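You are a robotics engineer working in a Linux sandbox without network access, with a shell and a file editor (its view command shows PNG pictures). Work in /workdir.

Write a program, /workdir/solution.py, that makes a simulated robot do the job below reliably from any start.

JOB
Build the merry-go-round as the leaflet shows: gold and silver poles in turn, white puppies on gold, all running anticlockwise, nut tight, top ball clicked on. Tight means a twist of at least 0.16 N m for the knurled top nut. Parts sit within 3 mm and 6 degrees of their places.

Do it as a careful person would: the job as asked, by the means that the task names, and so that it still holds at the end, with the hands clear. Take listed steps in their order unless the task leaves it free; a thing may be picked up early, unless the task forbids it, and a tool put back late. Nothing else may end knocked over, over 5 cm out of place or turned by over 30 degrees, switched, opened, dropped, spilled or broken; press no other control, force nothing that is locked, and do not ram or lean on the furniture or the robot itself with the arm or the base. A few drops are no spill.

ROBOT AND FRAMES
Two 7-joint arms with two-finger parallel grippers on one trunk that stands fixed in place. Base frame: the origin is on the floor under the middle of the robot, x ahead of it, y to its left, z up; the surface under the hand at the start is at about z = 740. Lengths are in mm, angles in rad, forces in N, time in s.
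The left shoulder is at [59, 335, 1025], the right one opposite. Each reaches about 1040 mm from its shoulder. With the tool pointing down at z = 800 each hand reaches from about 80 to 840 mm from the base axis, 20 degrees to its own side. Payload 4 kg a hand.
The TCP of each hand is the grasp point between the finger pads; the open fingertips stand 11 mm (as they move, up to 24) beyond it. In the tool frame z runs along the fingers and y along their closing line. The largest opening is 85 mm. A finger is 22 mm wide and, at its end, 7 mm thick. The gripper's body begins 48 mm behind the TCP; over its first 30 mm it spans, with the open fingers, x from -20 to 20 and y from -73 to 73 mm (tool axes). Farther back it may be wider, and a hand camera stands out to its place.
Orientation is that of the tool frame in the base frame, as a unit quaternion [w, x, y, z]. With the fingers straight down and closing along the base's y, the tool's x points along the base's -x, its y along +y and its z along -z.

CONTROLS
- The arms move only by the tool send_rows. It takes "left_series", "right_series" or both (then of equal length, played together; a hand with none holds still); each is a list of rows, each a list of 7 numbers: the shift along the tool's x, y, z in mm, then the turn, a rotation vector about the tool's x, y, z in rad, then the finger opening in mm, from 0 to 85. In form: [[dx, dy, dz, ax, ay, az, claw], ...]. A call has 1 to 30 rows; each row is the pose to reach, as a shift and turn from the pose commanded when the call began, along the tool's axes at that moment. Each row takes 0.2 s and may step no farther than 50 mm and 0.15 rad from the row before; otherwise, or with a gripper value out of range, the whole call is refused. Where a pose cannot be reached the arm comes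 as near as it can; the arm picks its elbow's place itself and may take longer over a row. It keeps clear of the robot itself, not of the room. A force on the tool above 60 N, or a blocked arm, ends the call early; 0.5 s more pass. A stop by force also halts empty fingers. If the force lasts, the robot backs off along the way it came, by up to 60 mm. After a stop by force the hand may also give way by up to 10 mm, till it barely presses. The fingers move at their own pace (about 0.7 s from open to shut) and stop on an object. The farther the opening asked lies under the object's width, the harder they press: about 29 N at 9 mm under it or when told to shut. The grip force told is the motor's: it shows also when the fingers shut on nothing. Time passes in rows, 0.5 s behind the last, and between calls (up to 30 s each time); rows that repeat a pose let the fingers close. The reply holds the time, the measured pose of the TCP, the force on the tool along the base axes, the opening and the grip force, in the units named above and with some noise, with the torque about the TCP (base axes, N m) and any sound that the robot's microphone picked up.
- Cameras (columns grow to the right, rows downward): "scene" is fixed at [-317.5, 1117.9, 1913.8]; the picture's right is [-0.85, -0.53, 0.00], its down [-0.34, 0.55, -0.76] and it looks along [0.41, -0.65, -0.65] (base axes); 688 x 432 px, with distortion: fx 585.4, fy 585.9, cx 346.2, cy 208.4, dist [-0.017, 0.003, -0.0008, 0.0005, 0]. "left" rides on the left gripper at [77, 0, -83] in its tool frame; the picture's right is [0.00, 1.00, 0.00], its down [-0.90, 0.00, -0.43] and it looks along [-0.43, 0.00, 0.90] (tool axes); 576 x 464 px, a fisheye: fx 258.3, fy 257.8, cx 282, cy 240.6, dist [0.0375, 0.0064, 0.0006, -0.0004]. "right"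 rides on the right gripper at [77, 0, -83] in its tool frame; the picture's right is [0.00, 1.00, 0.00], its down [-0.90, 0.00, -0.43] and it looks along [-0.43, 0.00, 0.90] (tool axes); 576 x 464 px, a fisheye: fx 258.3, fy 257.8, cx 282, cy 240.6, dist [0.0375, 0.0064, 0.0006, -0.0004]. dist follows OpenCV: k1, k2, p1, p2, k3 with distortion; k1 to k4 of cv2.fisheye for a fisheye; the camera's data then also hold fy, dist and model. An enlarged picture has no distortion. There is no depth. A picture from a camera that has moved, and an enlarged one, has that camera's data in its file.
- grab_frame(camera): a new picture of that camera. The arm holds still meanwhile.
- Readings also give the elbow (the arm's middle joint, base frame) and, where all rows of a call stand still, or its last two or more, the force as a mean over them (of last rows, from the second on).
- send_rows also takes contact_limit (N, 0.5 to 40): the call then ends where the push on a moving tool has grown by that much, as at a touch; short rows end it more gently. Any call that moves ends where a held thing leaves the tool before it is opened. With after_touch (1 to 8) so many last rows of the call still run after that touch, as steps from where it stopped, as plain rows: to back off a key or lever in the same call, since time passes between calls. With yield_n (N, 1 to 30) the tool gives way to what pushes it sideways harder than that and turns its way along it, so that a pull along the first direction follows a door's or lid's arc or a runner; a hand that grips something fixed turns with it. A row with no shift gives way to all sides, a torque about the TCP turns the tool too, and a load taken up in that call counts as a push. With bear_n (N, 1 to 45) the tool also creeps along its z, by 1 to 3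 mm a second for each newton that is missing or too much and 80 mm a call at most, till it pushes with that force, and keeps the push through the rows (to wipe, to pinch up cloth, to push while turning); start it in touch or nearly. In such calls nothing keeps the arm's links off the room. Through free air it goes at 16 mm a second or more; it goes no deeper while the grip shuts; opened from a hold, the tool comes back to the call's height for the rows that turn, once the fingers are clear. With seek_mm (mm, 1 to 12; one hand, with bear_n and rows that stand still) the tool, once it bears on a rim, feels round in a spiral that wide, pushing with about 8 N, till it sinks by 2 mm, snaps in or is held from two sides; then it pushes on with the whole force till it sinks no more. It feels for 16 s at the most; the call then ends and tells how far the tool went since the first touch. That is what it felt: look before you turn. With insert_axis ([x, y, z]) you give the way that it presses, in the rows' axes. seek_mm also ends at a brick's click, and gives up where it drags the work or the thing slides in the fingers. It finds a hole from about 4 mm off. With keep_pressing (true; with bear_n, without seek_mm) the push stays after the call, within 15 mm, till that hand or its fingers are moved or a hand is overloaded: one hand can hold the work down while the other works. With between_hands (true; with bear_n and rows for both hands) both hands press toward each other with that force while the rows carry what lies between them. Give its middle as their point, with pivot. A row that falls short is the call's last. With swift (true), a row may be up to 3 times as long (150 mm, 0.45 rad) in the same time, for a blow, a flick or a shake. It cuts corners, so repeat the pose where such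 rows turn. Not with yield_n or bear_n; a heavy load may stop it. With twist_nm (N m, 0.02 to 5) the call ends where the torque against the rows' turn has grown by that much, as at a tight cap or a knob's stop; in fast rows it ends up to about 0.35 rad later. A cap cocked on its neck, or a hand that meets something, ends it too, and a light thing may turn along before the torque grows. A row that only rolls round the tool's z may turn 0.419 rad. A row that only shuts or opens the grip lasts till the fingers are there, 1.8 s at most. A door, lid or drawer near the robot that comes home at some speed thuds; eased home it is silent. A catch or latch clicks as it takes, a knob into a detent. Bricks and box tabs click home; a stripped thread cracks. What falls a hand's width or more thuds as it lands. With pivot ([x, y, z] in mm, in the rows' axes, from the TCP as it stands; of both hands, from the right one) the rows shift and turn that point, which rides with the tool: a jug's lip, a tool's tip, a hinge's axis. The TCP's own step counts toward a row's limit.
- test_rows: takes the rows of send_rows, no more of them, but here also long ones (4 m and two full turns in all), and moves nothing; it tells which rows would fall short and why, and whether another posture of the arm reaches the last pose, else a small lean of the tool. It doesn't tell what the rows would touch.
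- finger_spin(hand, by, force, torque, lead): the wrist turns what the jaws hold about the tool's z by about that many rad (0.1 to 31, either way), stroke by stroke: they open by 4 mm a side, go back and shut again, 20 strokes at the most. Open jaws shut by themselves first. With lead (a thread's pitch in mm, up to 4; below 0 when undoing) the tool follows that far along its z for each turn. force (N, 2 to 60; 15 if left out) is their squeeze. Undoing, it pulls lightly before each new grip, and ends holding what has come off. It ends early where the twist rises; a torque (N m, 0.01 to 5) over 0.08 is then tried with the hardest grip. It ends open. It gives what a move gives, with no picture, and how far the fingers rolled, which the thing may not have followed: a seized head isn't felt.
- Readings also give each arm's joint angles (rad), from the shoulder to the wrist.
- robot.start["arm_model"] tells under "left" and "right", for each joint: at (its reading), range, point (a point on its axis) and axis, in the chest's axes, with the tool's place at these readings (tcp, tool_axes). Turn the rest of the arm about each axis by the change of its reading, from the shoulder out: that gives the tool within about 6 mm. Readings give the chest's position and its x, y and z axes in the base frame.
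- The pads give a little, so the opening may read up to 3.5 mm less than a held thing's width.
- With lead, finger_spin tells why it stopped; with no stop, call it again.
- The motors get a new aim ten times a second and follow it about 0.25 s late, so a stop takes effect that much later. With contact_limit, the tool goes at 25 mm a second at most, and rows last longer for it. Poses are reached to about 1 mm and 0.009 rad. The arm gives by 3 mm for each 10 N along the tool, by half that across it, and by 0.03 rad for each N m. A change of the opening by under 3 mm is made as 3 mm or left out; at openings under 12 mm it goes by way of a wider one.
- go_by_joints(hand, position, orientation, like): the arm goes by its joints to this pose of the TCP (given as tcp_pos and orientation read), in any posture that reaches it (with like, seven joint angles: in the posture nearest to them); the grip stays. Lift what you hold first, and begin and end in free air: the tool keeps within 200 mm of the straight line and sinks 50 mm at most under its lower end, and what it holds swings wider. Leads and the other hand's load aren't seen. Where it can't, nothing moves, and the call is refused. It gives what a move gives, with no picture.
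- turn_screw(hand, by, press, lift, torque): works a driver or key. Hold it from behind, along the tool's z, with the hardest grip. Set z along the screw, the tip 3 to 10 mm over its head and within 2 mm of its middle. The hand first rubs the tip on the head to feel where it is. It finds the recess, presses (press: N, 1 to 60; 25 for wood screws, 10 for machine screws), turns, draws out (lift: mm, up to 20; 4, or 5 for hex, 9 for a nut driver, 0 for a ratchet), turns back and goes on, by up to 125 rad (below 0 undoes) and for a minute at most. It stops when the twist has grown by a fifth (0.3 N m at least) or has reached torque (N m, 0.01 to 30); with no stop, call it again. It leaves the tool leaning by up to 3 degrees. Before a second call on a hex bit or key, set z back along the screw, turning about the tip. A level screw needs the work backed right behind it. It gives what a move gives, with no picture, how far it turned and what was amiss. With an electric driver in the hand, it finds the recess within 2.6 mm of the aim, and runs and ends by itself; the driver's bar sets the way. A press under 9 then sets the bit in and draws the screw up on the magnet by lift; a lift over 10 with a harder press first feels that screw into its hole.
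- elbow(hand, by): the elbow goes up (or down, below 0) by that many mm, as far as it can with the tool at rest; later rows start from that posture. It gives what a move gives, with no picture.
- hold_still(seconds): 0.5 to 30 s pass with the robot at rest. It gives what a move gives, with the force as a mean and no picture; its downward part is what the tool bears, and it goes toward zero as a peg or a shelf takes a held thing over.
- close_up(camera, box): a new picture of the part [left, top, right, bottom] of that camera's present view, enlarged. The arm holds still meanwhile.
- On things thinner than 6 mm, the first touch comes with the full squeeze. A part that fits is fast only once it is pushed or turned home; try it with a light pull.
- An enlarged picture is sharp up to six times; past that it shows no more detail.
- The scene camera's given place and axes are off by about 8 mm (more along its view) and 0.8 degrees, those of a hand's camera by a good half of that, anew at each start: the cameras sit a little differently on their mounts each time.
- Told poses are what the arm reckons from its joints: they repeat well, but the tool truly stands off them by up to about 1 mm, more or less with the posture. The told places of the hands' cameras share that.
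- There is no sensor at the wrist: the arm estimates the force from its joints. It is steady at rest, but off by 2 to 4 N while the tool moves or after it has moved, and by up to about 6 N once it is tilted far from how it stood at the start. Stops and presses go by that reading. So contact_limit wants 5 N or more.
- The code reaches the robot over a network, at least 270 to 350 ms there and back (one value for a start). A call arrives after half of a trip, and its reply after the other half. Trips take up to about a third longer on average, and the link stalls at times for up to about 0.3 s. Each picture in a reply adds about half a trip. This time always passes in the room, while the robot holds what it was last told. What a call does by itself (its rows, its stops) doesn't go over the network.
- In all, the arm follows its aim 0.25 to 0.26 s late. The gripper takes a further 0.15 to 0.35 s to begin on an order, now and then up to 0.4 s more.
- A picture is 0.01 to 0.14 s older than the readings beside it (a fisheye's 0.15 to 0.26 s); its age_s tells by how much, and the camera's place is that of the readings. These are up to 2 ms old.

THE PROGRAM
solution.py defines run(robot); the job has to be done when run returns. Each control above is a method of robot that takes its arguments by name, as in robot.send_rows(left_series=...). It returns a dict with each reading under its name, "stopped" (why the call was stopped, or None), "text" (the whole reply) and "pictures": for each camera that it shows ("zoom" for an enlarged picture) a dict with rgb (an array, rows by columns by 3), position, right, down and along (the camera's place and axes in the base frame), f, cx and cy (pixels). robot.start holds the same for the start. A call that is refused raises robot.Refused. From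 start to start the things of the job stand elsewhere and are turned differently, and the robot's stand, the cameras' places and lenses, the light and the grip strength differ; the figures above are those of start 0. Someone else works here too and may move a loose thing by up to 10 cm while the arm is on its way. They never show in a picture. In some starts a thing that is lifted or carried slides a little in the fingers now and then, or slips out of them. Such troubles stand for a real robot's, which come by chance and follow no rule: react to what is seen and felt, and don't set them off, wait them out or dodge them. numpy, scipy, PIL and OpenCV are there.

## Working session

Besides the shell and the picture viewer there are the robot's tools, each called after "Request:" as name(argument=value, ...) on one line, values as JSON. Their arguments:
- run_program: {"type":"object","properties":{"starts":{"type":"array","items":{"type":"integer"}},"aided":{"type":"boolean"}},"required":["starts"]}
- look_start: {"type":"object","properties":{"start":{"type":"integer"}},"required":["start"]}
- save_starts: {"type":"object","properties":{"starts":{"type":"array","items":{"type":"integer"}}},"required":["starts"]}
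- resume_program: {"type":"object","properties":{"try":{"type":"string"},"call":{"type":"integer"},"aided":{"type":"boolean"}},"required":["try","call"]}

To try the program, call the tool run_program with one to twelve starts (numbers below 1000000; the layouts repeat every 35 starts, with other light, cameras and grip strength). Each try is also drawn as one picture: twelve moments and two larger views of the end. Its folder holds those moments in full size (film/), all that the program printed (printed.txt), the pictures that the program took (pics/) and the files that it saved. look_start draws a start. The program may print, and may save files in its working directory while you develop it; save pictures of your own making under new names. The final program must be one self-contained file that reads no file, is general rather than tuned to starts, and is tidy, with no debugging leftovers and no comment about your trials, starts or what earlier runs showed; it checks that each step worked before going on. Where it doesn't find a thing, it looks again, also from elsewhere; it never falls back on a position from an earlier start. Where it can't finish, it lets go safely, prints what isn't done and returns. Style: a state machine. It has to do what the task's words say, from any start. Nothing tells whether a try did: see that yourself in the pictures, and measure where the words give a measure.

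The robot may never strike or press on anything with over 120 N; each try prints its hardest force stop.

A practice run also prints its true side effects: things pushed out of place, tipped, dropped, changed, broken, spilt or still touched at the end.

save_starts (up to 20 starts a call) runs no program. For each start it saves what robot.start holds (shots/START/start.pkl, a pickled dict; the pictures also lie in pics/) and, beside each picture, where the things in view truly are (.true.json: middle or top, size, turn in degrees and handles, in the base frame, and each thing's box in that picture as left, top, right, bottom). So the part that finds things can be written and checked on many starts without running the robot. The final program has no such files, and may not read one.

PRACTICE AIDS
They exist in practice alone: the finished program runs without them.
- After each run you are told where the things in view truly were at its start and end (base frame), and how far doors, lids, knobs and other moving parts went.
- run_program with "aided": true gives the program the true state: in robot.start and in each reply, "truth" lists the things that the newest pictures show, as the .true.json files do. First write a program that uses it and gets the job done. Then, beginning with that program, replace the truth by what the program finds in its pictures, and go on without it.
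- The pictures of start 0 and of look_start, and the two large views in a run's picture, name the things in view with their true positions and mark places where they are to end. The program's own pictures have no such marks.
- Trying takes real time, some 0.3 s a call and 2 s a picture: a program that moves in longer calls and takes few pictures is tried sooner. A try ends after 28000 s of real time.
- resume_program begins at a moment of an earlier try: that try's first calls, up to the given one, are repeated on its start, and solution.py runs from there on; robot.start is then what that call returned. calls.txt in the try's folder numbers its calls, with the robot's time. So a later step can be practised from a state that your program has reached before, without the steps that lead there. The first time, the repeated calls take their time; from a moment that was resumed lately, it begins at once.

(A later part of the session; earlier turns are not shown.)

```bash
cd /workdir/dev/src; cat 20_parts.py
```

```text
# ---------------------------------------------------------------- the things

TABLE, TRAY_HEIGHT, BORE, ROD_TOP = 740.0, 18.0, 4.45, 214.0
UPRIGHT = [np.eye(4)]


def spins(count, period=2 * np.pi):
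    return [pose(R=turn(Z, angle)) for angle in np.arange(count) * period / count]


def lying(height, rise=0.0, headings=spins(12, np.pi)):
    """Rest poses with the part's z axis level, or rising by an angle, and its origin at this height."""
    return [spin @ pose([0, 0, height], turn(Y, np.pi / 2 - rise)) for spin in headings]


Style = namedtuple('Style', 'width point grip cost')


def styles(width, height, across, depth, tilts, cost=0.0, facing=np.eye(3)):
    """Ways to hold a part by a point on its axis, the earlier tilts (in degrees) being preferred.

    The point lies `depth` behind the fingertips and `across` off the pads' middle. A style's grip is
    the part's pose in the tool frame.
    """
    held, on_pad = pose(height * Z, facing), [across, 0, fingertip(width) - depth]
    return [Style(width, held[:3, 3], pose(on_pad, tool_axes(0, np.radians(tilt)).T) @ inverse(held), cost + 0.15 * rank)
            for rank, tilt in enumerate(tilts)]


def low_styles(width, height, overlap, tilts, cost, plumb=0, facing=np.eye(3)):
    """Grips close over the table: the lowest corner of the pads reaches past the held point only by the overlap.

    `plumb` is the tilt at which the tool points straight down when the part lies on the table.
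    """
    leans = np.radians(np.subtract(tilts, plumb))
    return [styles(width, height, overlap * np.sin(lean) - 11 * np.sign(lean), overlap * np.cos(lean), [tilt], cost + 0.15 * rank, facing)[0]
            for rank, (tilt, lean) in enumerate(zip(tilts, leans))]


def fallen_styles(width, height, overlap, facing=np.eye(3)):
    tilts = np.array([45, 57, 70, 90, 110, 128])
    return [style for sign in (1, -1) for style in low_styles(width, height, overlap, sign * tilts, 3, sign * 90, facing)]


class Kind:
    """A kind of thing: its shape, the colour it is sought by, the poses it may rest in and how it is held.

    `sides` are the turns about its axis by which it may be gripped, `seatings` those in which it may
    be built in, and `flip` is a turn upside down that leaves it the same.
    """

    def __init__(self, name, shape, colour, rests=UPRIGHT, grips=(), sides=spins(24), seatings=spins(24), flips=False):
        self.name, self.shape, self.colour, self.rests = name, shape, colour, rests
        self.grips, self.sides, self.seatings = grips, sides, seatings
        self.flips = [np.eye(4)] + [pose(2 * shape.middle, turn(Y, np.pi))] * flips


def pole_shape(collar, colour):
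    return square([(0, 0), (3, 0), (3, collar - 4), (5.5, collar - 4), (5.5, collar), (3, collar), (3, 92), (1.5, 96), (0, 96)], colour)


def puppy_shape(colour):
    outline = [(-26.2, 1), (-15.2, 2.5), (-9.7, 7), (9.8, 7), (16.3, 2.5), (25.8, 2.5), (17.6, 13), (19.8, 19), (21.8, 24.2),
               (26.3, 25), (28.3, 27), (28.5, 29.5), (27.3, 31.5), (24.8, 32.3), (23.3, 35.5), (20.3, 37.6), (17.3, 38.1),
               (14.3, 37.2), (12, 34.5), (11.3, 31), (11.1, 27), (8.3, 23.2), (3.3, 23.9), (-2.7, 23.9), (-8.7, 23),
               (-13.2, 21.5), (-16.7, 22.7), (-19.7, 25.5), (-21.3, 29.5), (-21.4, 33), (-23.1, 33.8), (-25.2, 30),
               (-24.7, 25), (-22.2, 20.5), (-19.4, 17.5), (-18.7, 13)]
    hole = square([(3.35, 20), (5, 20), (5, 23.8), (3.35, 23.8)]).only(lambda x, y, z: (np.maximum(abs(x), abs(y)) < 3.5) & (z > 23.5) | (z == 20))
    return prism(outline, 6, colour) + hole


def ball_shape():
    globe = [(round(12.8 * np.cos(a), 3), 19.5 + 12.8 * np.sin(a)) for a in np.linspace(-0.896, np.pi / 2, 14)]
    return lathe([(0, 8), (4.2, 8), (4.2, 0), (8, 0), *globe], RED, 1.5)


def peg(x, y, height=8):
    return tube(0, 3.5, 0, height, spacing=4).at(pose([x, y, TRAY_HEIGHT]))


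POLE_HOLDERS = [pose([-62, y, TRAY_HEIGHT]) for y in 95 - 38 * np.arange(6)]
CRADLES = [pose([x, y, TRAY_HEIGHT], turn(Z, -np.pi / 2)) for x in (-120, -68) for y in (-78, 0, 78)]
SOCKETS = [spin @ pose([64, 0, 6]) for spin in spins(6)]
SOCKET = square([(3.35, 0), (7, 0), (7, 14), (5.2, 14), (3.35, 11)], GOLD)
ROD = lathe([(0, 24), (4, 24), (4, ROD_TOP - 1), (3, ROD_TOP), (0, ROD_TOP)])
ROD_TIP = ROD.only(lambda x, y, z: z > ROD_TOP - 30)
BOARD = block(150, 118, 0, TRAY_HEIGHT, WOOD, 8)
SLANTS = (25, -25, 45, -45)
SKEWS = [pose(R=turn(Z, angle)) for angle in np.radians(np.arange(-20, 21, 5))]

LEAFLET = Kind('leaflet', prism([(0, 0), (146, 268), (165, 0)], 211, WHITE, 10).only(lambda x, y, z: x < 0.55 * z + 2), WHITE, SKEWS)
POLE_TRAY = Kind('pole tray', BOARD + joined(
    [block(7.5, 7.5, 0, 16, spacing=4).at(T) for T in POLE_HOLDERS] + [peg(-116, y) for y in (89, 32, -14, -56, -95)]
    + [peg(-11, -95), peg(56, 20, 20)]).plain(), WOOD, SKEWS)
PUPPY_TRAY = Kind('puppy tray', BOARD + joined(
    [block(31, 9.5, 0, 5, spacing=4).at(T @ pose([1.3, 0, 0])) for T in CRADLES] + [peg(58, 0, 20)]).plain(), WOOD, SKEWS)
BASE = Kind('base', lathe([(0, 6), (92, 6), (92, 15.6), (85, 15.6), (85, 24), (0, 24)], RED, 4) + ROD, RED)
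RING = Kind('bearing ring', tube(BORE, 18, 0, 9, WHITE), WHITE, UPRIGHT + lying(18), flips=True,
            grips=styles(36, 7, 6, 3, (-35, -39)) + low_styles(36, 5, 3.3, (0, 20, -20, 45, -45), 1))
TURNTABLE = Kind('turntable', tube(BORE, 86, 0, 6, TEAL, 4) + tube(BORE, 15, 6, 27, WHITE, 2.5) + joined([SOCKET.at(T) for T in SOCKETS]),
                 TEAL, spins(8, np.pi / 3), styles(30, 17.5, 4, 6, (-36, -40)) + styles(30, 17, 0, 8, (0,), 1))
DRUM = Kind('drum', tube(BORE, 23, 0, 44, TEAL + STRIPED, 2.5), TEAL, UPRIGHT + lying(23),
            styles(46, 23, 2, 10, (-38, -44, -50, -57, 75, 90, 45, 0)), flips=True)
SPACER = Kind('spacer', tube(BORE, 11, 0, 33, GOLD), GOLD, UPRIGHT + lying(11),
              styles(22, 20, 3, 7, (-36, -42)) + styles(22, 17, 0, 5, (-50, 75, 90, 45, 0), 0.5), flips=True)
POLE_GRIPS = styles(6, 85, 0, 11, (0, 15, -15, 28, -28)) + fallen_styles(6, 64, 2.6)
GOLD_POLE = Kind('gold pole', pole_shape(46, GOLD), GOLD, spins(4, np.pi / 2) + lying(8, -0.054, spins(48)), POLE_GRIPS, spins(4), spins(4))
SILVER_POLE = Kind('silver pole', pole_shape(26, PLAIN), WHITE, spins(4, np.pi / 2) + lying(6.5, -0.038, spins(48)), POLE_GRIPS, spins(4), spins(4))
PUPPY_RESTS = spins(24) + [spin @ pose(6 * Z, turn(X, roll)) for spin in spins(24) for roll in (np.pi / 2, -np.pi / 2)]
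PUPPY_GRIPS = (styles(12, 18.5, 0, 6.5, (-22, 22, -28, 28, -15, 15, -35, 35, 0))
               + fallen_styles(53.7, 29.3, 4.5, turn(Z, np.pi / 2)))
WHITE_PUPPY = Kind('white puppy', puppy_shape(WHITE), WHITE, PUPPY_RESTS, PUPPY_GRIPS, spins(2), spins(1))
BROWN_PUPPY = Kind('brown puppy', puppy_shape(BROWN), BROWN, PUPPY_RESTS, PUPPY_GRIPS, spins(2), spins(1))
CANOPY = Kind('canopy', lathe([(BORE, 0), (88, 0), (88, 12), (14, 31), (14, 47.7), (BORE, 47.7)], GOLD, 3.5)
              .painted(RED + STRIPED, lambda x, y, z: (z > 12) & (np.hypot(x, y) > 14.5)), RED,
              grips=styles(28, 40, 0, 7, (0,)) + styles(28, 41, 0, 5, (15, -15), 1) + low_styles(28, 41, 7, SLANTS[:2], 3))
BEAD = Kind('bead', lathe([(BORE, 0), (9, 0), (12, 3.5), (13.2, 8), (12, 12.5), (9, 16), (BORE, 16)], TEAL, 1.5), TEAL,
            UPRIGHT + lying(13.2), low_styles(26.4, 8, 5.8, (0,), 0) + low_styles(26.4, 8, 6, SLANTS, 3), flips=True)
NUT = Kind('nut', tube(4.4, 13.8, 0, 8, GOLD, 1.5), GOLD, UPRIGHT + lying(13.8),
           low_styles(27.6, 4.5, 2.9, (0,), 0) + low_styles(27.6, 4.5, 3, SLANTS, 3), flips=True)
BALL = Kind('top ball', ball_shape(), RED, UPRIGHT + lying(8.2, 0.245, spins(18)),
            styles(25.6, 19.5, 0, 7, (0,)) + styles(25.6, 19.5, 0, 4, (38, -38, 57, -57), 0.3) + styles(25.6, 19.5, 0, 7, (76, -76), 0.3))


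class Thing:
    """One thing on the table. It may ride on another, its carrier. `misses` are places where it was sought in vain."""

    def __init__(self, kind):
        self.kind, self.shape, self.carrier, self.offset, self.misses = kind, kind.shape, None, None, []

    @property
    def T(self):
        return self.carrier.T @ self.offset if self.carrier else self.offset

    @property
    def middle(self):
        return carry(self.T, self.shape.middle)

    def rides_on(self, other):
        return self is other or (self.carrier is not None and self.carrier.rides_on(other))

    def put(self, T, carrier=None):
        self.carrier, self.offset = carrier, inverse(carrier.T) @ T if carrier else T

    def shift_to(self, T):
        self.put(T, self.carrier)
```

```bash
cd /workdir/dev/src; cat 30_vision.py 55_find.py
```

```text
# ---------------------------------------------------------------- seeing

def chroma(rgb):
    """Redness, blueness and brightness, as logarithms."""
    red, green, blue = np.moveaxis(np.log(rgb.astype(np.float32) + 6), -1, 0)
    return np.stack([red - green, blue - green, green], -1)


def table_colour(rgb):
    """The chroma of the green cutting mat, against which all colours are judged."""
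    values = chroma(cv2.blur(rgb, (3, 3))).reshape(-1, 3)
    middle = np.array([-0.32, -0.15])
    for reach in (0.18, 0.1, 0.06):
        middle = np.median(values[np.linalg.norm(values[:, :2] - middle[:2], axis=1) < reach], axis=0)
    return middle


def ramp(values, nothing, full):
    return np.clip((values - nothing) / (full - nothing), 0, 1)


def pixels(picture, local):
    """Where points of the camera's frame lie in its picture."""
    side, depth = local[..., :2], local[..., 2:]
    if picture.get('model') == 'fisheye':
        radius = np.maximum(np.linalg.norm(side, axis=-1, keepdims=True), 1e-6)
        angle = np.arctan2(radius, depth)
        side = side / radius * angle * np.polyval([*picture['dist'][::-1], 1], angle ** 2)
    else:
        side = side / np.maximum(depth, 1e-3)
    return side * [picture['f'], picture.get('fy', picture['f'])] + [picture['cx'], picture['cy']]


def in_frame(picture, local, border=3):
    spot = pixels(picture, local)
    inside = (spot > border) & (spot < np.array(picture['rgb'].shape[1::-1]) - border)
    return inside.all(-1) & (unit(local)[..., 2] > 0.5)


class View:
    """A picture of a hand's camera, with the pose that the hand had."""

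    def __init__(self, picture, hand):
        self.picture, self.hand = picture, hand
        axes = orthonormal(np.column_stack([picture['right'], picture['down'], picture['along']]))
        self.tool = pose(hand.T[:3, 3], axes @ LENS[:3, :3].T)
        self.screens = hand.bodies(self.tool)
        self.blurs = {}

    @property
    def eye(self):
        return carry(self.tool, self.hand.lens[:3, 3])

    def local(self, points):
        return carry(inverse(self.tool @ self.hand.lens), points)

    def grain(self, point):
        """The size of a pixel at this point, in mm."""
        return np.linalg.norm(point - self.eye) / self.picture['f']

    def frames(self, points):
        return in_frame(self.picture, self.local(points))

    def sees(self, points, solids):
        seen = self.frames(points)
        for shape, T in self.screens + solids:
            if seen.any():
                back = inverse(T)
                seen[seen] = ~shape.hides(carry(back, points[seen]), carry(back, self.eye))
        return seen

    def sample(self, image, points):
        spot = pixels(self.picture, self.local(points)).astype(np.float32)
        return cv2.remap(image, spot[..., 0], spot[..., 1], cv2.INTER_LINEAR, borderMode=cv2.BORDER_REPLICATE)

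    def tones(self, blur):
        """The blurred picture on a scale where equal steps stand out equally."""
        blur = round(2 * blur) / 2
        if blur not in self.blurs:
            scale = 120 / np.exp(self.hand.green[2])
            self.blurs[blur] = cv2.GaussianBlur(np.sqrt(self.picture['rgb'].astype(np.float32) * np.float32(scale) + 8), (0, 0), blur)
        return self.blurs[blur]

    def colours(self):
        """For each colour, how well each pixel matches it."""
        rgb = cv2.GaussianBlur(self.picture['rgb'], (0, 0), 0.6 if self.picture['f'] < 400 else 1.2)
        red, blue, light = np.moveaxis((chroma(rgb) - self.hand.green).astype(np.float32), -1, 0)
        return {RED: ramp(red, 0.75, 0.95) * ramp(blue + 0.2 * red, -0.12, 0.05),
                TEAL: ramp(blue - 0.35 * red, 0.06, 0.13) * ramp(red, 0.22, 0.1) * ramp(light, -0.9, -0.6),
                GOLD: np.maximum(ramp(blue + 0.75 * red, -0.05, -0.2) * ramp(blue, -0.25, -0.4),
                                 ramp(blue + 1.5 * red, 0.5, 0.38) * ramp(blue, -0.02, -0.1) * ramp(light, 0.3, 0.45)),
                WHITE: ramp(red, 0.15, 0.24) * ramp(red, 0.58, 0.47) * ramp(blue, -0.12, -0.02) * ramp(light, 0.1, 0.35),
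                BROWN: ramp(red - 0.5 * blue, 0.76, 0.9) * ramp(blue + 0.2 * red, 0.0, -0.1),
                WOOD: ramp(red, 0.36, 0.46) * ramp(red, 0.95, 0.8) * ramp(blue, -0.02, -0.1) * ramp(blue, -0.6, -0.45),
                GREEN: ramp(np.hypot(red, 1.5 * blue), 0.24, 0.14)}

    def unexplained(self, colour, solids):
        """Where the picture shows this colour and none of the known things accounts for it."""
        known = np.zeros(self.picture['rgb'].shape[:2], np.uint8)
        for shape, T in solids:
            own = shape.colours % STRIPED == colour
            if colour == WHITE:
                own |= shape.colours >= STRIPED
            points = carry(T, shape.skin[own, 0])
            points = points[in_frame(self.picture, self.local(points), -20)]
            reach = int(np.clip(shape.radius / 30, 2, 8) / self.grain(T[:3, 3]) + 1.5)
            for spot in pixels(self.picture, self.local(points)).round().astype(int).tolist():
                cv2.circle(known, spot, reach, 1, -1)
        return self.colours[colour] * (1 - known)

    def contour(self, shape, T, solids, most):
        """The edge points of a shape that this view shows, in the shape's frame."""
        points, across, outer = shape.contour(carry(inverse(T), self.eye), most, lambda points: self.frames(carry(T, points)))
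        seen = self.sees(carry(T, points), solids)
        return points[seen], across[seen], outer[seen]

    def edges(self, points, across, reach):
        """How far along `across` the nearest clear edge lies from each point, and how clear it is."""
        grain = self.grain(points.mean(0))
        reach = max(reach, 1.5 * grain)
        steps = np.linspace(-1.5 * reach, 1.5 * reach, 2 * int(min(3 * reach / grain, 40)) + 3)
        blur = max(1.0, (steps[1] - steps[0]) / grain)
        tones = self.sample(self.tones(blur), points[:, None] + steps[:, None] * across[:, None])
        slope = np.linalg.norm(np.gradient(tones, axis=1), axis=2) * blur * grain / (steps[1] - steps[0])
        left, middle, right = slope[:, :-2], slope[:, 1:-1], slope[:, 2:]
        merit = np.where((middle >= left) & (middle > right), np.sqrt(middle) * np.exp(-0.5 * (steps[1:-1] / reach) ** 2), 0)
        best = np.arange(len(points)), merit.argmax(1)
        nudge = (left[best] - right[best]) / (2 * (left[best] - 2 * middle[best] + right[best]) - 1e-9)
        return (steps[1:-1][best[1]] + np.clip(nudge, -1, 1) * (steps[1] - steps[0]),
                ramp(middle[best], 0.06, 0.3) * (merit[best] > 0))


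def likeness(view, shape, T, shifts, solids, pace):
    """How much the view looks like the shape at each of these shifts from T, and how much of it is in view."""
    eye = carry(inverse(T), view.eye)
    inside, colours, share = shape.face(eye, 90, lambda points: view.frames(carry(T, points)))
    seen = view.sees(carry(T, inside), solids)
    share *= seen.sum() / max(len(seen), 1)
    rim, across, outer = view.contour(shape, T, solids, 90) if share > 0.1 else ([], [], [])
    if len(rim) < 12:
        return np.zeros(len(shifts)), 0.0
    inside, colours = carry(T, inside[seen])[None] + shifts[:, None], colours[seen]
    rim, across = carry(T, rim)[None] + shifts[:, None], across @ T[:3, :3].T
    grain = view.grain(T[:3, 3])
    blur = max(1.0, 0.5 * pace / grain)

    def step(way):
        ahead, behind = (view.sample(view.tones(blur), rim + sign * blur * grain * way) for sign in (1, -1))
        return ramp(np.linalg.norm(ahead - behind, axis=-1), 0.1, 1.2)

    sharp = (step(across) - 0.7 * step(np.cross(across, unit(view.eye - T[:3, 3])))).mean(1)
    tints = [(np.minimum(1, view.sample(view.colours[colour % STRIPED], inside[:, colours == colour]).mean(1)
                         * (2.3 if colour >= STRIPED else 1)), np.sqrt(count))
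             for colour, count in Counter(colours).most_common() if colour != PLAIN and count > 2]
    if not tints:
        return 2 * sharp * (1 - view.sample(view.colours[GOLD], inside).mean(1)), share
    tint = np.exp(np.average([np.log(match + 0.03) for match, _ in tints], 0, [weight for _, weight in tints]))
    main = Counter(colours[colours != PLAIN]).most_common(1)[0][0] % STRIPED
    spill = 0.0
    if outer.any():
        spill = view.sample(view.colours[main], rim[:, outer] + (2.5 * grain + 0.6 * pace) * across[outer]).mean(1)
    return tint * (1 - 0.8 * spill) ** 2 * (0.5 + np.maximum(sharp, 0)), share


def scan(views, shape, starts, reach, pace, solids):
    """The likeliest pose among level shifts of the given poses, with its likeness."""
    steps = np.arange(-round(reach / pace), round(reach / pace) + 1) * pace
    shifts = np.array([(x, y, 0.0) for x in steps for y in steps])
    best = (-1.0, starts[0])
    for T in starts:
        scores, shares = zip(*[likeness(view, shape, T, shifts, solids, pace) for view in views])
        total = np.array(shares) @ np.array(scores) / max(sum(shares), 0.6)
        if total.max() > best[0]:
            best = (float(total.max()), shifted(T, shifts[total.argmax()]))
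    return best


def robust_step(rows, gaps, weights, scale, stiffness, pull):
    """The step that closes the gaps best, heeding outliers ever less, against springs to the start."""
    step = np.zeros(rows.shape[1])
    for k in range(8):
        heed = weights / (1 + ((gaps - rows @ step) / (0.15 + 0.3 * scale * 0.7 ** k)) ** 2)
        step = np.linalg.solve(rows.T @ (rows * heed[:, None]) + np.diag(stiffness), rows.T @ (heed * gaps) - stiffness * pull)
    return step


def narrowing(reach, least):
    return [*np.geomspace(max(reach, least), least, 2 + int(3 * np.log(max(reach / least, 1)))), least]


Fit = namedtuple('Fit', 'T quality')
FAIR, GOOD = 0.5, 0.75


def fit(views, shape, T, doubt, solids, reach=2.5, axes=np.eye(3), pivot=None):
    """Lays the shape's edges on those of the pictures.

    `doubt` tells how far T may be off along and about the three axes. The quality is the share of
    edges that were found, in the view that fits worst.
    """
    pivot = shape.middle if pivot is None else pivot
    stiffness, moved = 1 / np.array([*doubt, 0.2]) ** 2, np.zeros(7)
    for k, scale in enumerate(narrowing(reach, 0.5)):
        if k % 3 == 0:
            contours = [(view, *view.contour(shape, T, solids, 320)[:2]) for view in views]
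            contours = [contour for contour in contours if len(contour[1]) > 25]
            if not contours:
                return Fit(T, 0.0)
        centre, rows, gaps, weights, found = carry(T, pivot), [], [], [], []
        for view, points, across in contours:
            points, across = carry(T, points), across @ T[:3, :3].T
            gap, clear = view.edges(points, across, scale)
            grain = view.grain(centre)
            rows.append(np.c_[across @ axes, np.cross(points - centre, across) @ axes, np.ones(len(gap))])
            gaps.append(gap - moved[6])
            weights.append(clear * 25 / (0.1 + grain) ** 2 / max(len(gap), 150))
            found.append(np.mean((clear > 0.1) & (np.abs(gap) < 0.3 + grain)))
        step = robust_step(np.vstack(rows), np.concatenate(gaps), np.concatenate(weights), scale, stiffness, moved)
        moved += step
        swing = turn(axes @ step[3:6], 1)
        T = pose(centre + axes @ step[:3] - swing @ centre, swing) @ T
    return Fit(T, float(min(found)))


def calibrate(views, shape, T, solids):
    """Corrects the place of the hand's camera from views of one thing from all sides."""
    hand = views[0].hand
    stiffness = 1 / np.array([50, 50, 50, 0.3] + [10] * 3 + [0.03] * 3 + [0.3, 1]) ** 2
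    apparent = [fit([view], shape, scan([view], shape, [T], 15, 1.5, solids)[1], [3, 3, 3, 0.01, 0.01, 0.03], solids).T
                for view in views]
    for scale in (1.5, 2, 1.5, 1, 0.7, 0.5, 0.5):
        rows, gaps, weights, found = [], [], [], []
        for view, seeming in zip(views, apparent):
            local, across, _ = view.contour(shape, seeming, solids, 320)
            if len(local) < 40:
                return Fit(T, 0.0)
            points, across = carry(seeming, local), across @ seeming[:3, :3].T
            gap, clear = view.edges(points, across, scale)
            camera, grain = (view.tool @ hand.lens)[:3, :3], view.grain(T[:3, 3])
            rows.append(np.c_[across, np.cross(points - T[:3, 3], across)[:, 2], -across @ camera,
                              -np.cross(points - view.eye, across) @ camera, np.ones(len(gap)), np.full(len(gap), grain)])
            gaps.append(gap + ((points - carry(T, local)) * across).sum(1))
            weights.append(clear)
            found.append(np.mean((clear > 0.1) & (np.abs(gap) < 0.3 + grain)))
        step = robust_step(np.vstack(rows), np.concatenate(gaps), np.concatenate(weights),
                           scale if apparent[0] is T else 30, stiffness, 0)
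        T = pose(T[:3, 3] + step[:3], turn(Z, step[3]) @ T[:3, :3])
        hand.lens = hand.lens @ pose(step[4:7], turn(step[7:10], 1))
        apparent = [T] * len(views)
    return Fit(T, float(min(found)))
# ---------------------------------------------------------------- finding

def grid(pace):
    return np.meshgrid(np.arange(100, 1000, pace), np.arange(-700, 700, pace), indexing='ij')


def best_views(views, point, count):
    """The views that look down on the point most steeply."""
    usable = [view for view in views if view.sees(point[None], [])[0]]
    return sorted(usable, key=lambda view: np.linalg.norm((view.eye - point)[:2]))[:count]


def mosaic(views, points, colour, solids):
    """How much of a colour the views agree to see at these points, apart from that of known things."""
    votes, looks = np.zeros(points.shape[:-1]), np.full(points.shape[:-1], 0.02)
    for view in views:
        heed = view.frames(points) * unit(view.eye - points)[..., 2] ** 8
        votes += heed * view.sample(view.unexplained(colour, solids), points)
        looks += heed
    return votes / looks


def table_outline(views):
    """The corners of the rectangle that the green mat fills."""
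    x, y = grid(8)
    green = mosaic(views, np.stack([x, y, np.full(x.shape, TABLE)], -1), GREEN, []) > 0.6
    green = cv2.morphologyEx(green.astype(np.uint8), cv2.MORPH_OPEN, np.ones((3, 3))) > 0
    return cv2.boxPoints(cv2.minAreaRect(np.float32(np.c_[x[green], y[green]])))


def blobs(views, kind, scene, solids, level):
    """Places on the table where the kind's colour stands out in a patch of about its size, the clearest first."""
    size = np.sort(kind.shape.half)[1]
    pace = np.clip(size / 4, 3, 12)
    x, y = grid(pace)
    floor = scene.floor(x, y) if level is None else np.full(x.shape, level)
    points = np.stack([x, y, floor + min(kind.shape.middle[2] + kind.shape.half[2], 25)], -1)
    seen = mosaic(views, points, kind.colour, solids)
    patch = cv2.GaussianBlur(seen, (0, 0), 0.5 * size / pace) - 0.8 * cv2.GaussianBlur(seen, (0, 0), 1.3 * size / pace)
    peaks = (patch == cv2.dilate(patch, np.ones((5, 5)))) & (patch > 0.03)
    peaks = [(height, place) for height, place in zip(patch[peaks], points[peaks])
             if scene.inside_table(place) > 0 and (size > 50 or scene.within_reach(place))]
    peaks.sort(key=lambda peak: -peak[0])
    return [place for height, place in peaks[:8 if size < 50 else 3] if height > 0.25 * peaks[0][0]]


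def resting(kind, scene, place, level=None):
    """The poses in which a thing of this kind may rest with its middle over the place."""
    size = np.sort(kind.shape.half)[1]
    round_about = place + min(size, 20) * np.array([0 * X, X, -X, Y, -Y])
    floors = np.unique(scene.floor(*round_about.T[:2])) if level is None else [level]
    return [shifted(rest, [*(place - carry(rest, kind.shape.middle))[:2], floor]) for rest in kind.rests for floor in floors]


def sightings(views, thing, scene, level=None):
    """Poses in which the thing may lie, on this level if it is known, the likeliest first with their likeness."""
    shape, solids = thing.shape, scene.solids(scene.riders(thing))
    size = np.sort(shape.half)[1]
    pace, found = np.clip(size / 8, 2, 8), []
    for place in blobs(views, thing.kind, scene, solids, level):
        near = best_views(views, place, 3 if size < 50 else 5)
        if near:
            start = scan(near, shape, resting(thing.kind, scene, place, level), max(0.7 * size, 12), pace, solids)[1]
            T, quality = fit(near, shape, start, [5, 5, 3, 0.005, 0.005, 0.1], solids, 1.5 * pace)
            T = raised(T, start[2, 3])
            if size > 50 or scene.clearance(carry(T, shape.skin[:, 0]), np.zeros(len(shape.skin)), [thing]) > -9:
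                found.append((scan(near, shape, [T], 2, 2, solids)[0] * (0.5 + 0.5 * quality), T))
    return sorted(found, key=lambda sighting: -sighting[0])


def whereabouts(views, thing, scene, level=None):
    """The likeliest pose of a thing by pictures from high above; the pose known so far is kept if it will do."""
    def trust(likeness, T):
        return likeness * 0.4 ** sum(np.linalg.norm((carry(T, thing.shape.middle) - miss)[:2]) < 15 for miss in thing.misses)

    options = []
    if thing.T is not None:
        near = best_views(views, thing.middle, 3)
        likeness = scan(near, thing.shape, [thing.T], 2, 2, scene.solids(scene.riders(thing)))[0] if near else 1.0
        if likeness > 0.25 and not thing.misses:
            return thing.T
        options.append((trust(1.5 * likeness + 0.08, thing.T), thing.T))
    options += [(trust(likeness, T), T) for likeness, T in sightings(views, thing, scene, level) if likeness > 0.04]
    return max(options, key=lambda option: option[0])[1] if options else None


def about(T, point, R):
    """The pose T, turned by R about a point of its own frame."""
    centre = carry(T, point)
    return pose(centre - R @ centre, R) @ T


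def best_of(fits):
    return max(fits, key=lambda found: found.quality)


def measured(views, thing, scene):
    """The pose of a loose thing from close views; it is first sought as it lay, then in any pose near there."""
    shape, solids = thing.shape, scene.solids(scene.riders(thing))

    def settled(T):
        T, quality = fit(views, shape, T, [3, 3, 3, 0.15, 0.15, 0.15], solids)
        slope = angle_between(T[:3, 2], Z)
        rest = min((angle_between(rest[:3, 2], Z) for rest in thing.kind.rests), key=lambda angle: abs(angle - slope))
        if abs(rest - slope) < 0.05 and thing.kind not in (GOLD_POLE, SILVER_POLE):
            level = about(T, shape.middle, turn(unit(np.cross(Z, T[:3, 2])), rest - slope))
            T, quality = fit(views, shape, level, [1, 1, 1, 0.001, 0.001, 0.05], solids, 1)
        return Fit(T, quality * float(ramp(scan(views, shape, [T], 1, 1, solids)[0], 0.05, 0.2)))

    turns = [about(thing.T, shape.middle, turn(Z, angle)) for angle in (0, 0.12, -0.12, np.pi)]
    best = settled(scan(views, shape, turns, 6, 1, solids)[1])
    if best.quality < GOOD:
        starts = resting(thing.kind, scene, thing.middle)
        starts += [about(shifted(starts[0], 8 * Z), shape.middle, turn(flat(angle), lean))
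                   for angle in np.arange(8) * np.pi / 4 for lean in (0.2, 0.45)]
        ranked = sorted((scan(views, shape, [T], 16, 2, solids) for T in starts), key=lambda found: -found[0])
        best = best_of([best] + [settled(T) for _, T in ranked[:5]])
    return best


def located(views, shape, starts, reach, doubt, solids, **options):
    """The pose of a part of the merry-go-round, which lies near one of the starts, most likely the first."""
    return best_of(fit(views, shape, T, doubt, solids, 3, **options)
                   for T in (starts[0], scan(views, shape, starts, reach, 1, solids)[1]))


def leanings(upright):
    """Poses that a pole may have within the play of its socket, the upright one first."""
    return [upright] + [about(upright, 5 * Z, turn(upright[:3, :3] @ [a, b, 0], 0.03))
                        for a, b in itertools.product(range(-2, 3), repeat=2) if a or b]


def in_fingers(view, shape, grip, pivot, solids):
    """The pose of a held part, which may have slid down and swung between the pads."""
    axes, expected = view.tool[:3, :3], view.tool @ grip

    def settled(sag, swing, loose):
        start = about(shifted(expected, -sag * Z), pivot, turn(axes[:, 1], swing))
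        return fit([view], shape, start, [0.6 * loose, 0.8, 0.6 * loose, 0.01, 0.015 * loose, 0.01], solids, 1 + loose / 2, axes, pivot)

    best = settled(0, 0, 1)
    slid = [settled(sag, swing, 3) for sag in (0, 3, 6, 9) for swing in ((0,) if best.quality > GOOD else (0, 0.07, -0.07, 0.16, -0.16))]
    return best_of([best] + [Fit(T, quality - 0.04) for T, quality in slid])
```

```bash
cd /workdir/dev/src; cat 50_hand.py 60_plan.py
```

```text
# ---------------------------------------------------------------- hands

SWING_ROOM = 22.0


class Stuck(Exception):
    """A step could not be carried out as planned."""


class Scene:
    """What is known of the things on the table."""

    def __init__(self):
        self.things, self.hands, self.table = [], [], None

    def solids(self, but=()):
        return [(thing.shape, thing.T) for thing in self.things if thing.T is not None and thing not in but]

    def riders(self, carrier):
        return [thing for thing in self.things if thing.rides_on(carrier)]

    def within_reach(self, point):
        return any(np.linalg.norm((point - hand.arm.shoulder)[:2]) < 740 for hand in self.hands)

    def inside_table(self, point):
        return cv2.pointPolygonTest(self.table, (float(point[0]), float(point[1])), True)

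    def floor(self, x, y):
        """The height of the table or of the tray at these places."""
        points = np.stack(np.broadcast_arrays(x, y, TABLE), -1)
        on_tray = [(np.abs(carry(inverse(thing.T), points)[..., :2]) < BOARD.half[:2]).all(-1)
                   for thing in self.things if thing.kind in (POLE_TRAY, PUPPY_TRAY) and thing.T is not None]
        return TABLE + TRAY_HEIGHT * np.any([np.zeros(points.shape[:-1], bool), *on_tray], axis=0)

    def spare_places(self, but):
        """Free places on the table, the roomiest and handiest first."""
        taken = np.concatenate([carry(T, shape.skin[::5, 0]) for shape, T in self.solids(but)])[:, :2]
        places = [np.array([x, y, TABLE]) for x in range(240, 680, 20) for y in range(-540, 541, 20)]
        merit = {tuple(place): min(np.linalg.norm(taken - place[:2], axis=1).min(), 2 * self.inside_table(place), 110)
                 - 0.1 * np.hypot(place[0] - 430, abs(place[1]) - 200) for place in places}
        while places:
            best = max(places, key=lambda place: merit[tuple(place)])
            yield best
            places = [place for place in places if np.linalg.norm(place - best) > 70 and merit[tuple(place)] > 20]

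    def clearance(self, points, margins, but=()):
        """The least distance of the points from the table and the things, beyond their margins."""
        least = (points[:, 2] - TABLE - margins).min()
        low, high = points.min(0), points.max(0)
        for shape, T in self.solids(but):
            middle = carry(T, shape.middle)
            if np.linalg.norm(middle - np.clip(middle, low, high)) < shape.radius + 30:
                local = carry(inverse(T), points)
                near = (np.abs(local - shape.middle) < shape.half + 30 + margins[:, None]).all(1)
                if near.any():
                    least = min(least, (shape.distance(local[near]) - margins[near]).min())
        return min(least, 30)


def between(start, end, share):
    swing = rotvec(start[:3, :3].T @ end[:3, :3])
    return pose(start[:3, 3] + share * (end[:3, 3] - start[:3, 3]), start[:3, :3] @ turn(swing, share))


def steps_between(start, end, length, angle):
    return max(1, int(np.ceil(max(np.linalg.norm(end[:3, 3] - start[:3, 3]) / length,
                                  np.linalg.norm(rotvec(start[:3, :3].T @ end[:3, :3])) / angle))))


def raised(T, level):
    return shifted(T, Z * max(0.0, level - T[2, 3]))


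class Hand:
    """One arm with its gripper and camera. It holds `load`, whose pose in the tool frame is `grip`."""

    def __init__(self, robot, side, scene):
        self.robot, self.side, self.scene = robot, side, scene
        start = robot.start
        self.arm = Arm(start['arm_model'][side], pose(start['chest position'], orthonormal(np.transpose(start['chest axes']))))
        self.fisheye = start['pictures'][side]
        self.green = table_colour(self.fisheye['rgb'])
        self.lens, self.claw, self.load, self.grip, self.held_width = LENS, 85.0, None, None, 0.0
        self.lost, self.dice = False, np.random.default_rng(0)
        self.read(start)

    def read(self, reply):
        w, x, y, z = reply[self.side + '_orientation']
        self.T = pose(reply[self.side + '_tcp_pos'], Rotation.from_quat([x, y, z, w]).as_matrix())
        self.angles = np.array(reply[self.side + '_joint angles'])
        self.width, self.force = reply[self.side + '_width'], np.array(reply[self.side + '_contact_force'])
        if self.load and (self.width < self.held_width - 2.5 or 'left the tool' in (reply['stopped'] or '')):
            self.lost = True
            raise Stuck(f'the {self.unload().kind.name} slipped out of the fingers')
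        return reply

    def unload(self):
        """Takes note that the load is no longer held, and gives it."""
        part, self.load = self.load, None
        part.put(self.T @ self.grip)
        return part

    def row(self, T):
        step = inverse(self.T) @ T
        return [*step[:3, 3].tolist(), *rotvec(step[:3, :3]).tolist(), float(self.claw)]

    def send(self, rows, **options):
        return self.read(self.robot.send_rows(**{self.side + '_series': rows}, **options))

    def glide(self, goal, step=45.0, settle=2, **options):
        """Moves the tool straight to the goal; tells why it stopped short, if it did."""
        while True:
            count = steps_between(self.T, goal, step, 0.14)
            rows = [self.row(between(self.T, goal, k / count)) for k in range(1, count + 1)]
            last = count + settle <= 30
            stopped = self.send(rows + rows[-1:] * settle if last else rows[:25], **options)['stopped']
            if stopped or last:
                return stopped

    def set_claw(self, opening):
        self.claw = float(np.clip(opening, 0, 85))
        self.send([self.row(self.T)] * 2)

    def open_by(self, gap):
        self.set_claw(max(self.width, 6) + gap)

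    def reaches(self, poses):
        return 'short' not in self.robot.test_rows(**{self.side + '_series': [self.row(T) for T in poses]})['text']

    def bodies(self, T):
        held = [(self.load.shape, T @ self.grip)] if self.load else []
        return [(gripper(round(min(self.width, 85))), T)] + held

    def room(self, T, joints=None, but=()):
        """How far the hand, its load and its forearm would be from everything else."""
        points = np.concatenate([carry(place, shape.skin[::3, 0]) for shape, place in self.bodies(T)])
        margins = np.zeros(len(points))
        if joints is not None:
            points = np.concatenate([points, np.linspace(joints[1], joints[2], 12)])
            margins = np.concatenate([margins, np.full(12, 48.0)])
        other = next(hand for hand in self.scene.hands if hand is not self)
        its_joints = other.arm.forward(other.angles)[1]
        limbs = np.concatenate([np.linspace(its_joints[1], its_joints[2], 6), np.linspace(its_joints[2], other.T[:3, 3], 6)])
        apart = np.linalg.norm(points[::10, None] - limbs, axis=2).min() - 110
        return min(apart, self.scene.clearance(points, margins, but))

    def line_room(self, start, end, but=()):
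        count = steps_between(start, end, 12, 0.1)
        return min(self.room(between(start, end, k / count), but=but) for k in range(1, count + 1))

    def swing_is_free(self, first, last):
        count = int(np.abs(last - first).max() / 0.06) + 2
        path = [self.arm.forward(angles) for angles in np.linspace(first, last, count)]
        places = np.array([T[:3, 3] for T, _ in path])
        if (np.linalg.norm(places - np.linspace(places[0], places[-1], count), axis=1).max() > 170
                or places[:, 2].min() < min(places[0, 2], places[-1, 2]) - 40):
            return False
        return all(self.room(T, joints) > SWING_ROOM for T, joints in path)

    def swing(self, goal, angles, splits=2):
        """Goes by the joints to the goal; in halves, if the robot finds no way at one go."""
        x, y, z, w = Rotation.from_matrix(goal[:3, :3]).as_quat().tolist()
        try:
            self.read(self.robot.go_by_joints(hand=self.side, position=goal[:3, 3].tolist(), orientation=[w, x, y, z],
                                              like=angles.tolist()))
        except self.robot.Refused:
            if not splits:
                raise Stuck(f'the {self.side} arm finds no way') from None
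            halfway = (self.angles + angles) / 2
            self.swing(self.arm.forward(halfway)[0], halfway, splits - 1)
            self.swing(goal, angles, splits - 1)

    def rise(self, least, step):
        """Goes straight up by this much or more, till the hand and its load are in the clear."""
        height = least
        while height < 230 and self.room(shifted(self.T, Z * height)) < 9:
            height += 10
        while height > 10 and not np.isfinite(self.arm.posture([shifted(self.T, Z * height)])[1]):
            height -= 10
        if self.glide(shifted(self.T, Z * height), step):
            raise Stuck(f'the {self.side} hand is caught')

    def gates(self, T, then=()):
        """For ever higher levels, the highest pose over T up to there that the arm can get to in a straight line."""
        least, gate = min(2, self.room(T) - 1), T
        for level in np.arange(780, 1240, 30):
            higher = raised(T, level)
            if (level > T[2, 3] and np.isfinite(self.arm.posture([higher, T, *then])[1])
                    and self.line_room(gate, higher) > least):
                gate = higher
            yield gate

    def route(self, first, last, detours):
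        """Postures that lead freely from the first to the last, straight or by way of one more; or None."""
        if self.swing_is_free(first, last):
            return [last]
        for spread in np.linspace(0.1, 0.5, detours):
            via = (first + last) / 2 + spread * self.dice.normal(size=7) * [1, 1, 0.6, 1, 0.6, 1, 0]
            T, joints = self.arm.forward(via)
            if ((via > self.arm.low + 0.15) & (via < self.arm.high - 0.15)).all() and T[2, 2] < -0.5 and joints[1, 2] > 1080:
                if self.room(T, joints) > 28 and self.swing_is_free(first, via) and self.swing_is_free(via, last):
                    return [via, last]
        return None

    def travel(self, goal, then=()):
        """Takes the tool through free air to the goal, in a posture from which it can go on to `then`."""
        angles, strain = self.arm.posture([goal, *then], self.angles)
        if not np.isfinite(strain):
            raise Stuck(f'the {self.side} arm does not reach there')
        margin = min(10, self.room(self.T) - 1, self.room(goal) - 1)
        if (np.abs(angles - self.angles).max() < 0.8 and self.line_room(self.T, goal) > margin
                and self.reaches([goal, *then])):
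            return self.arrive(goal)
        tried = None
        for detours in (0, 25):
            for start, end in zip(self.gates(self.T), self.gates(goal, then)):
                if tried == (start[2, 3], end[2, 3]) or min(self.room(start), self.room(end)) < SWING_ROOM:
                    continue
                tried = start[2, 3], end[2, 3]
                last = self.arm.posture([end, goal, *then], self.angles)[0]
                first = self.arm.nearest(start, self.angles)
                if first is None or not self.route(first, last, detours):
                    continue
                if start[2, 3] > self.T[2, 3]:
                    self.glide(start, settle=0)
                route = self.route(self.angles, last, 4 * detours)
                if route:
                    for via in route[:-1]:
                        self.swing(self.arm.forward(via)[0], via)
                    self.swing(end, last)
                    return self.arrive(goal)
        raise Stuck(f'the {self.side} arm has no free way')

    def arrive(self, goal):
        stopped = self.glide(goal)
        if stopped or np.linalg.norm(self.T[:3, 3] - goal[:3, 3]) > 4:
            raise Stuck(f'the {self.side} arm did not arrive: {stopped}')

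    def survey(self):
        return View(self.robot.grab_frame(camera=self.side)['pictures'][self.side], self)

    def look(self, point, radius):
        """An enlarged picture of the ball of this radius round the point."""
        local = carry(inverse(self.T @ self.lens), point)
        size = np.array(self.fisheye['rgb'].shape[1::-1])
        half = np.clip(self.fisheye['f'] * radius / np.linalg.norm(local), 48, 200)
        middle = np.clip(pixels(self.fisheye, local), half, size - half)
        box = np.round([*(middle - half), *(middle + half)]).astype(int).tolist()
        return View(self.robot.close_up(camera=self.side, box=box)['pictures']['zoom'], self)
# ---------------------------------------------------------------- planning

HOVER = 11.0
Pick = namedtuple('Pick', 'hand style flip grip tool opening cost')


def upward(T, height):
    """Poses from T up to this height over it, closer together at first."""
    return [shifted(T, Z * h) for h in (0, 5, 12, 22, 36, 60, 100, 150) if h < height] + [shifted(T, Z * height)]


@functools.cache
def guarded(opening):
    """The surface points of the fingers and of the rest of the hand, with the distance that each is to keep."""
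    points = gripper(opening).skin[:, 0]
    behind = fingertip(opening) - points[:, 2]
    margins = np.interp(behind, [0, 4, 12, 30, 120], [-0.7, 1, 1, 2, 6])
    return [(points[part], margins[part]) for part in (behind < 40, behind >= 40)]


def crowding(scene, opening, poses, but=()):
    """A cost that grows as the gripper comes nearer to things along these poses; infinite if too near."""
    rooms = []
    for T in poses:
        rooms.append([scene.clearance(carry(T, points), margins, but) for points, margins in guarded(round(opening))])
        if min(rooms[-1]) < 0:
            return np.inf
    fingers, body = np.transpose(rooms)
    return 2.5 * np.exp(-fingers[1:].min(initial=30) / 2) + 2 * np.exp(-body.min() / 5)


def approach_height(thing):
    return 2 * min(thing.shape.radius, 25) + 5


def pick_cost(scene, thing, style, tool):
    """The best opening for taking the thing with the tool at this pose, and what its narrowness costs."""
    if not np.isfinite(crowding(scene, style.width, [tool], [thing])):
        return np.inf, None
    for extra, cost in ((14, 0), (10, 0.3), (6, 1.0)):
        cost += crowding(scene, style.width + extra, upward(tool, approach_height(thing)))
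        if np.isfinite(cost):
            return cost, style.width + extra
    return np.inf, None


def place_cost(scene, thing, width, tool, entry):
    """The best opening for letting go with the tool at this pose, and what its narrowness costs."""
    path = upward(tool, entry + HOVER)
    down = crowding(scene, width, path, [thing])
    for extra, cost in ((10, 0), (6, 0.5)) if np.isfinite(down) else ():
        cost += max(down, crowding(scene, width + extra, path, [thing]))
        if np.isfinite(cost):
            return cost, width + extra
    return np.inf, None


def strain(hand, tool, height):
    return hand.arm.posture([shifted(tool, Z * height), tool], hand.angles)[1]


def cheapest(options, cost_of):
    """The best of options that each start with a lower bound of their cost; cost_of gives the rest of it."""
    best = (np.inf, None, None)
    for bound, *option in sorted(options, key=lambda option: option[0]):
        if bound >= best[0] - 0.2 or not np.isfinite(bound):
            break
        cost, detail = cost_of(*option)
        if bound + cost < best[0]:
            best = (bound + cost, option, detail)
    return best


Place = namedtuple('Place', 'seat opening cost')


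def plan_place(hand, thing, width, grip, seat, entry):
    """The best way for the hand to put a part that it holds so into its seat, or None."""
    options = []
    for turned in (seat @ spin for spin in thing.kind.seatings):
        tool = turned @ inverse(grip)
        options.append((strain(hand, tool, entry + HOVER + 15), turned, tool))
    cost, option, opening = cheapest(options, lambda _, tool: place_cost(hand.scene, thing, width, tool, entry))
    return Place(option[0], opening, cost) if option else None


def plan_pick(hands, thing, then):
    """The best way to take the thing; `then` gives the cost of going on with a hand, style and grip."""
    options = []
    for hand, style, flip, side in itertools.product(hands, thing.kind.grips, thing.kind.flips, thing.kind.sides):
        tool = thing.T @ flip @ side @ inverse(style.grip)
        if tool[2, 2] < -0.45:
            reach = -hand.arm.side * tool[1, 3] / 250
            options.append((style.cost + reach + 3 * abs(tool[2, 1]) + strain(hand, tool, approach_height(thing)), hand, style, flip, side, tool))
    onward = {}

    def cost_of(hand, style, flip, side, tool):
        key = hand, id(style), id(side) if len(thing.kind.seatings) < len(thing.kind.sides) else None
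        if key not in onward:
            onward[key] = then(hand, style, style.grip @ inverse(side))
        if not np.isfinite(onward[key]):
            return np.inf, None
        cost, opening = pick_cost(hand.scene, thing, style, tool)
        return cost + onward[key], opening

    cost, option, opening = cheapest(options, cost_of)
    if not option:
        return None
    hand, style, flip, side, tool = option
    return Pick(hand, style, flip, style.grip @ inverse(side), tool, opening, cost)


def viewpoint(point, R, distance, sideways, downward):
    """The tool pose at which the camera sees the point in a given part of its picture."""
    sight = R @ LENS[:3, :3] @ unit([np.tan(sideways), np.tan(downward), 1])
    return pose(point - distance * sight - R @ LENS[:3, 3], R)


def plan_views(hand, shape, T, focus, radius, R, but):
    """Two tool poses with this orientation that show the shape round the focus from well apart, or None."""
    scene, point, nearest = hand.scene, carry(T, focus), max(155, 3 * radius)
    solids, options = scene.solids(but), []
    for scale, sideways, downward in itertools.product((1, 1.3, 1.7), (-0.5, 0, 0.5), (-0.6, -0.3, 0, 0.2)):
        tool = viewpoint(point, R, scale * nearest, sideways, downward)
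        eye = carry(tool, LENS[:3, 3])
        if unit(eye - point)[2] < 0.3 or hand.arm.posture([tool])[1] > 2.5 or hand.room(tool) < 27:
            continue
        edges = carry(T, shape.contour(carry(inverse(T), eye), 60, lambda p: np.linalg.norm(p - focus, axis=1) < radius)[0])
        seen = np.ones(len(edges), bool)
        for body, place in hand.bodies(tool) + solids:
            seen[seen] = ~body.hides(carry(inverse(place), edges[seen]), carry(inverse(place), eye))
        if len(edges) and seen.mean() > 0.4:
            options.append((seen.mean() ** 2 / scale, eye - point, tool))
    pairs = [(a[0] * b[0] * np.sin(min(angle_between(a[1], b[1]), 0.95)) ** 2, a[2], b[2])
             for a, b in itertools.combinations(options, 2) if angle_between(a[1], b[1]) > 0.45]
    if not pairs:
        return None
    return sorted(max(pairs, key=lambda pair: pair[0])[1:], key=lambda tool: np.linalg.norm(tool[:3, 3] - hand.T[:3, 3]))
```

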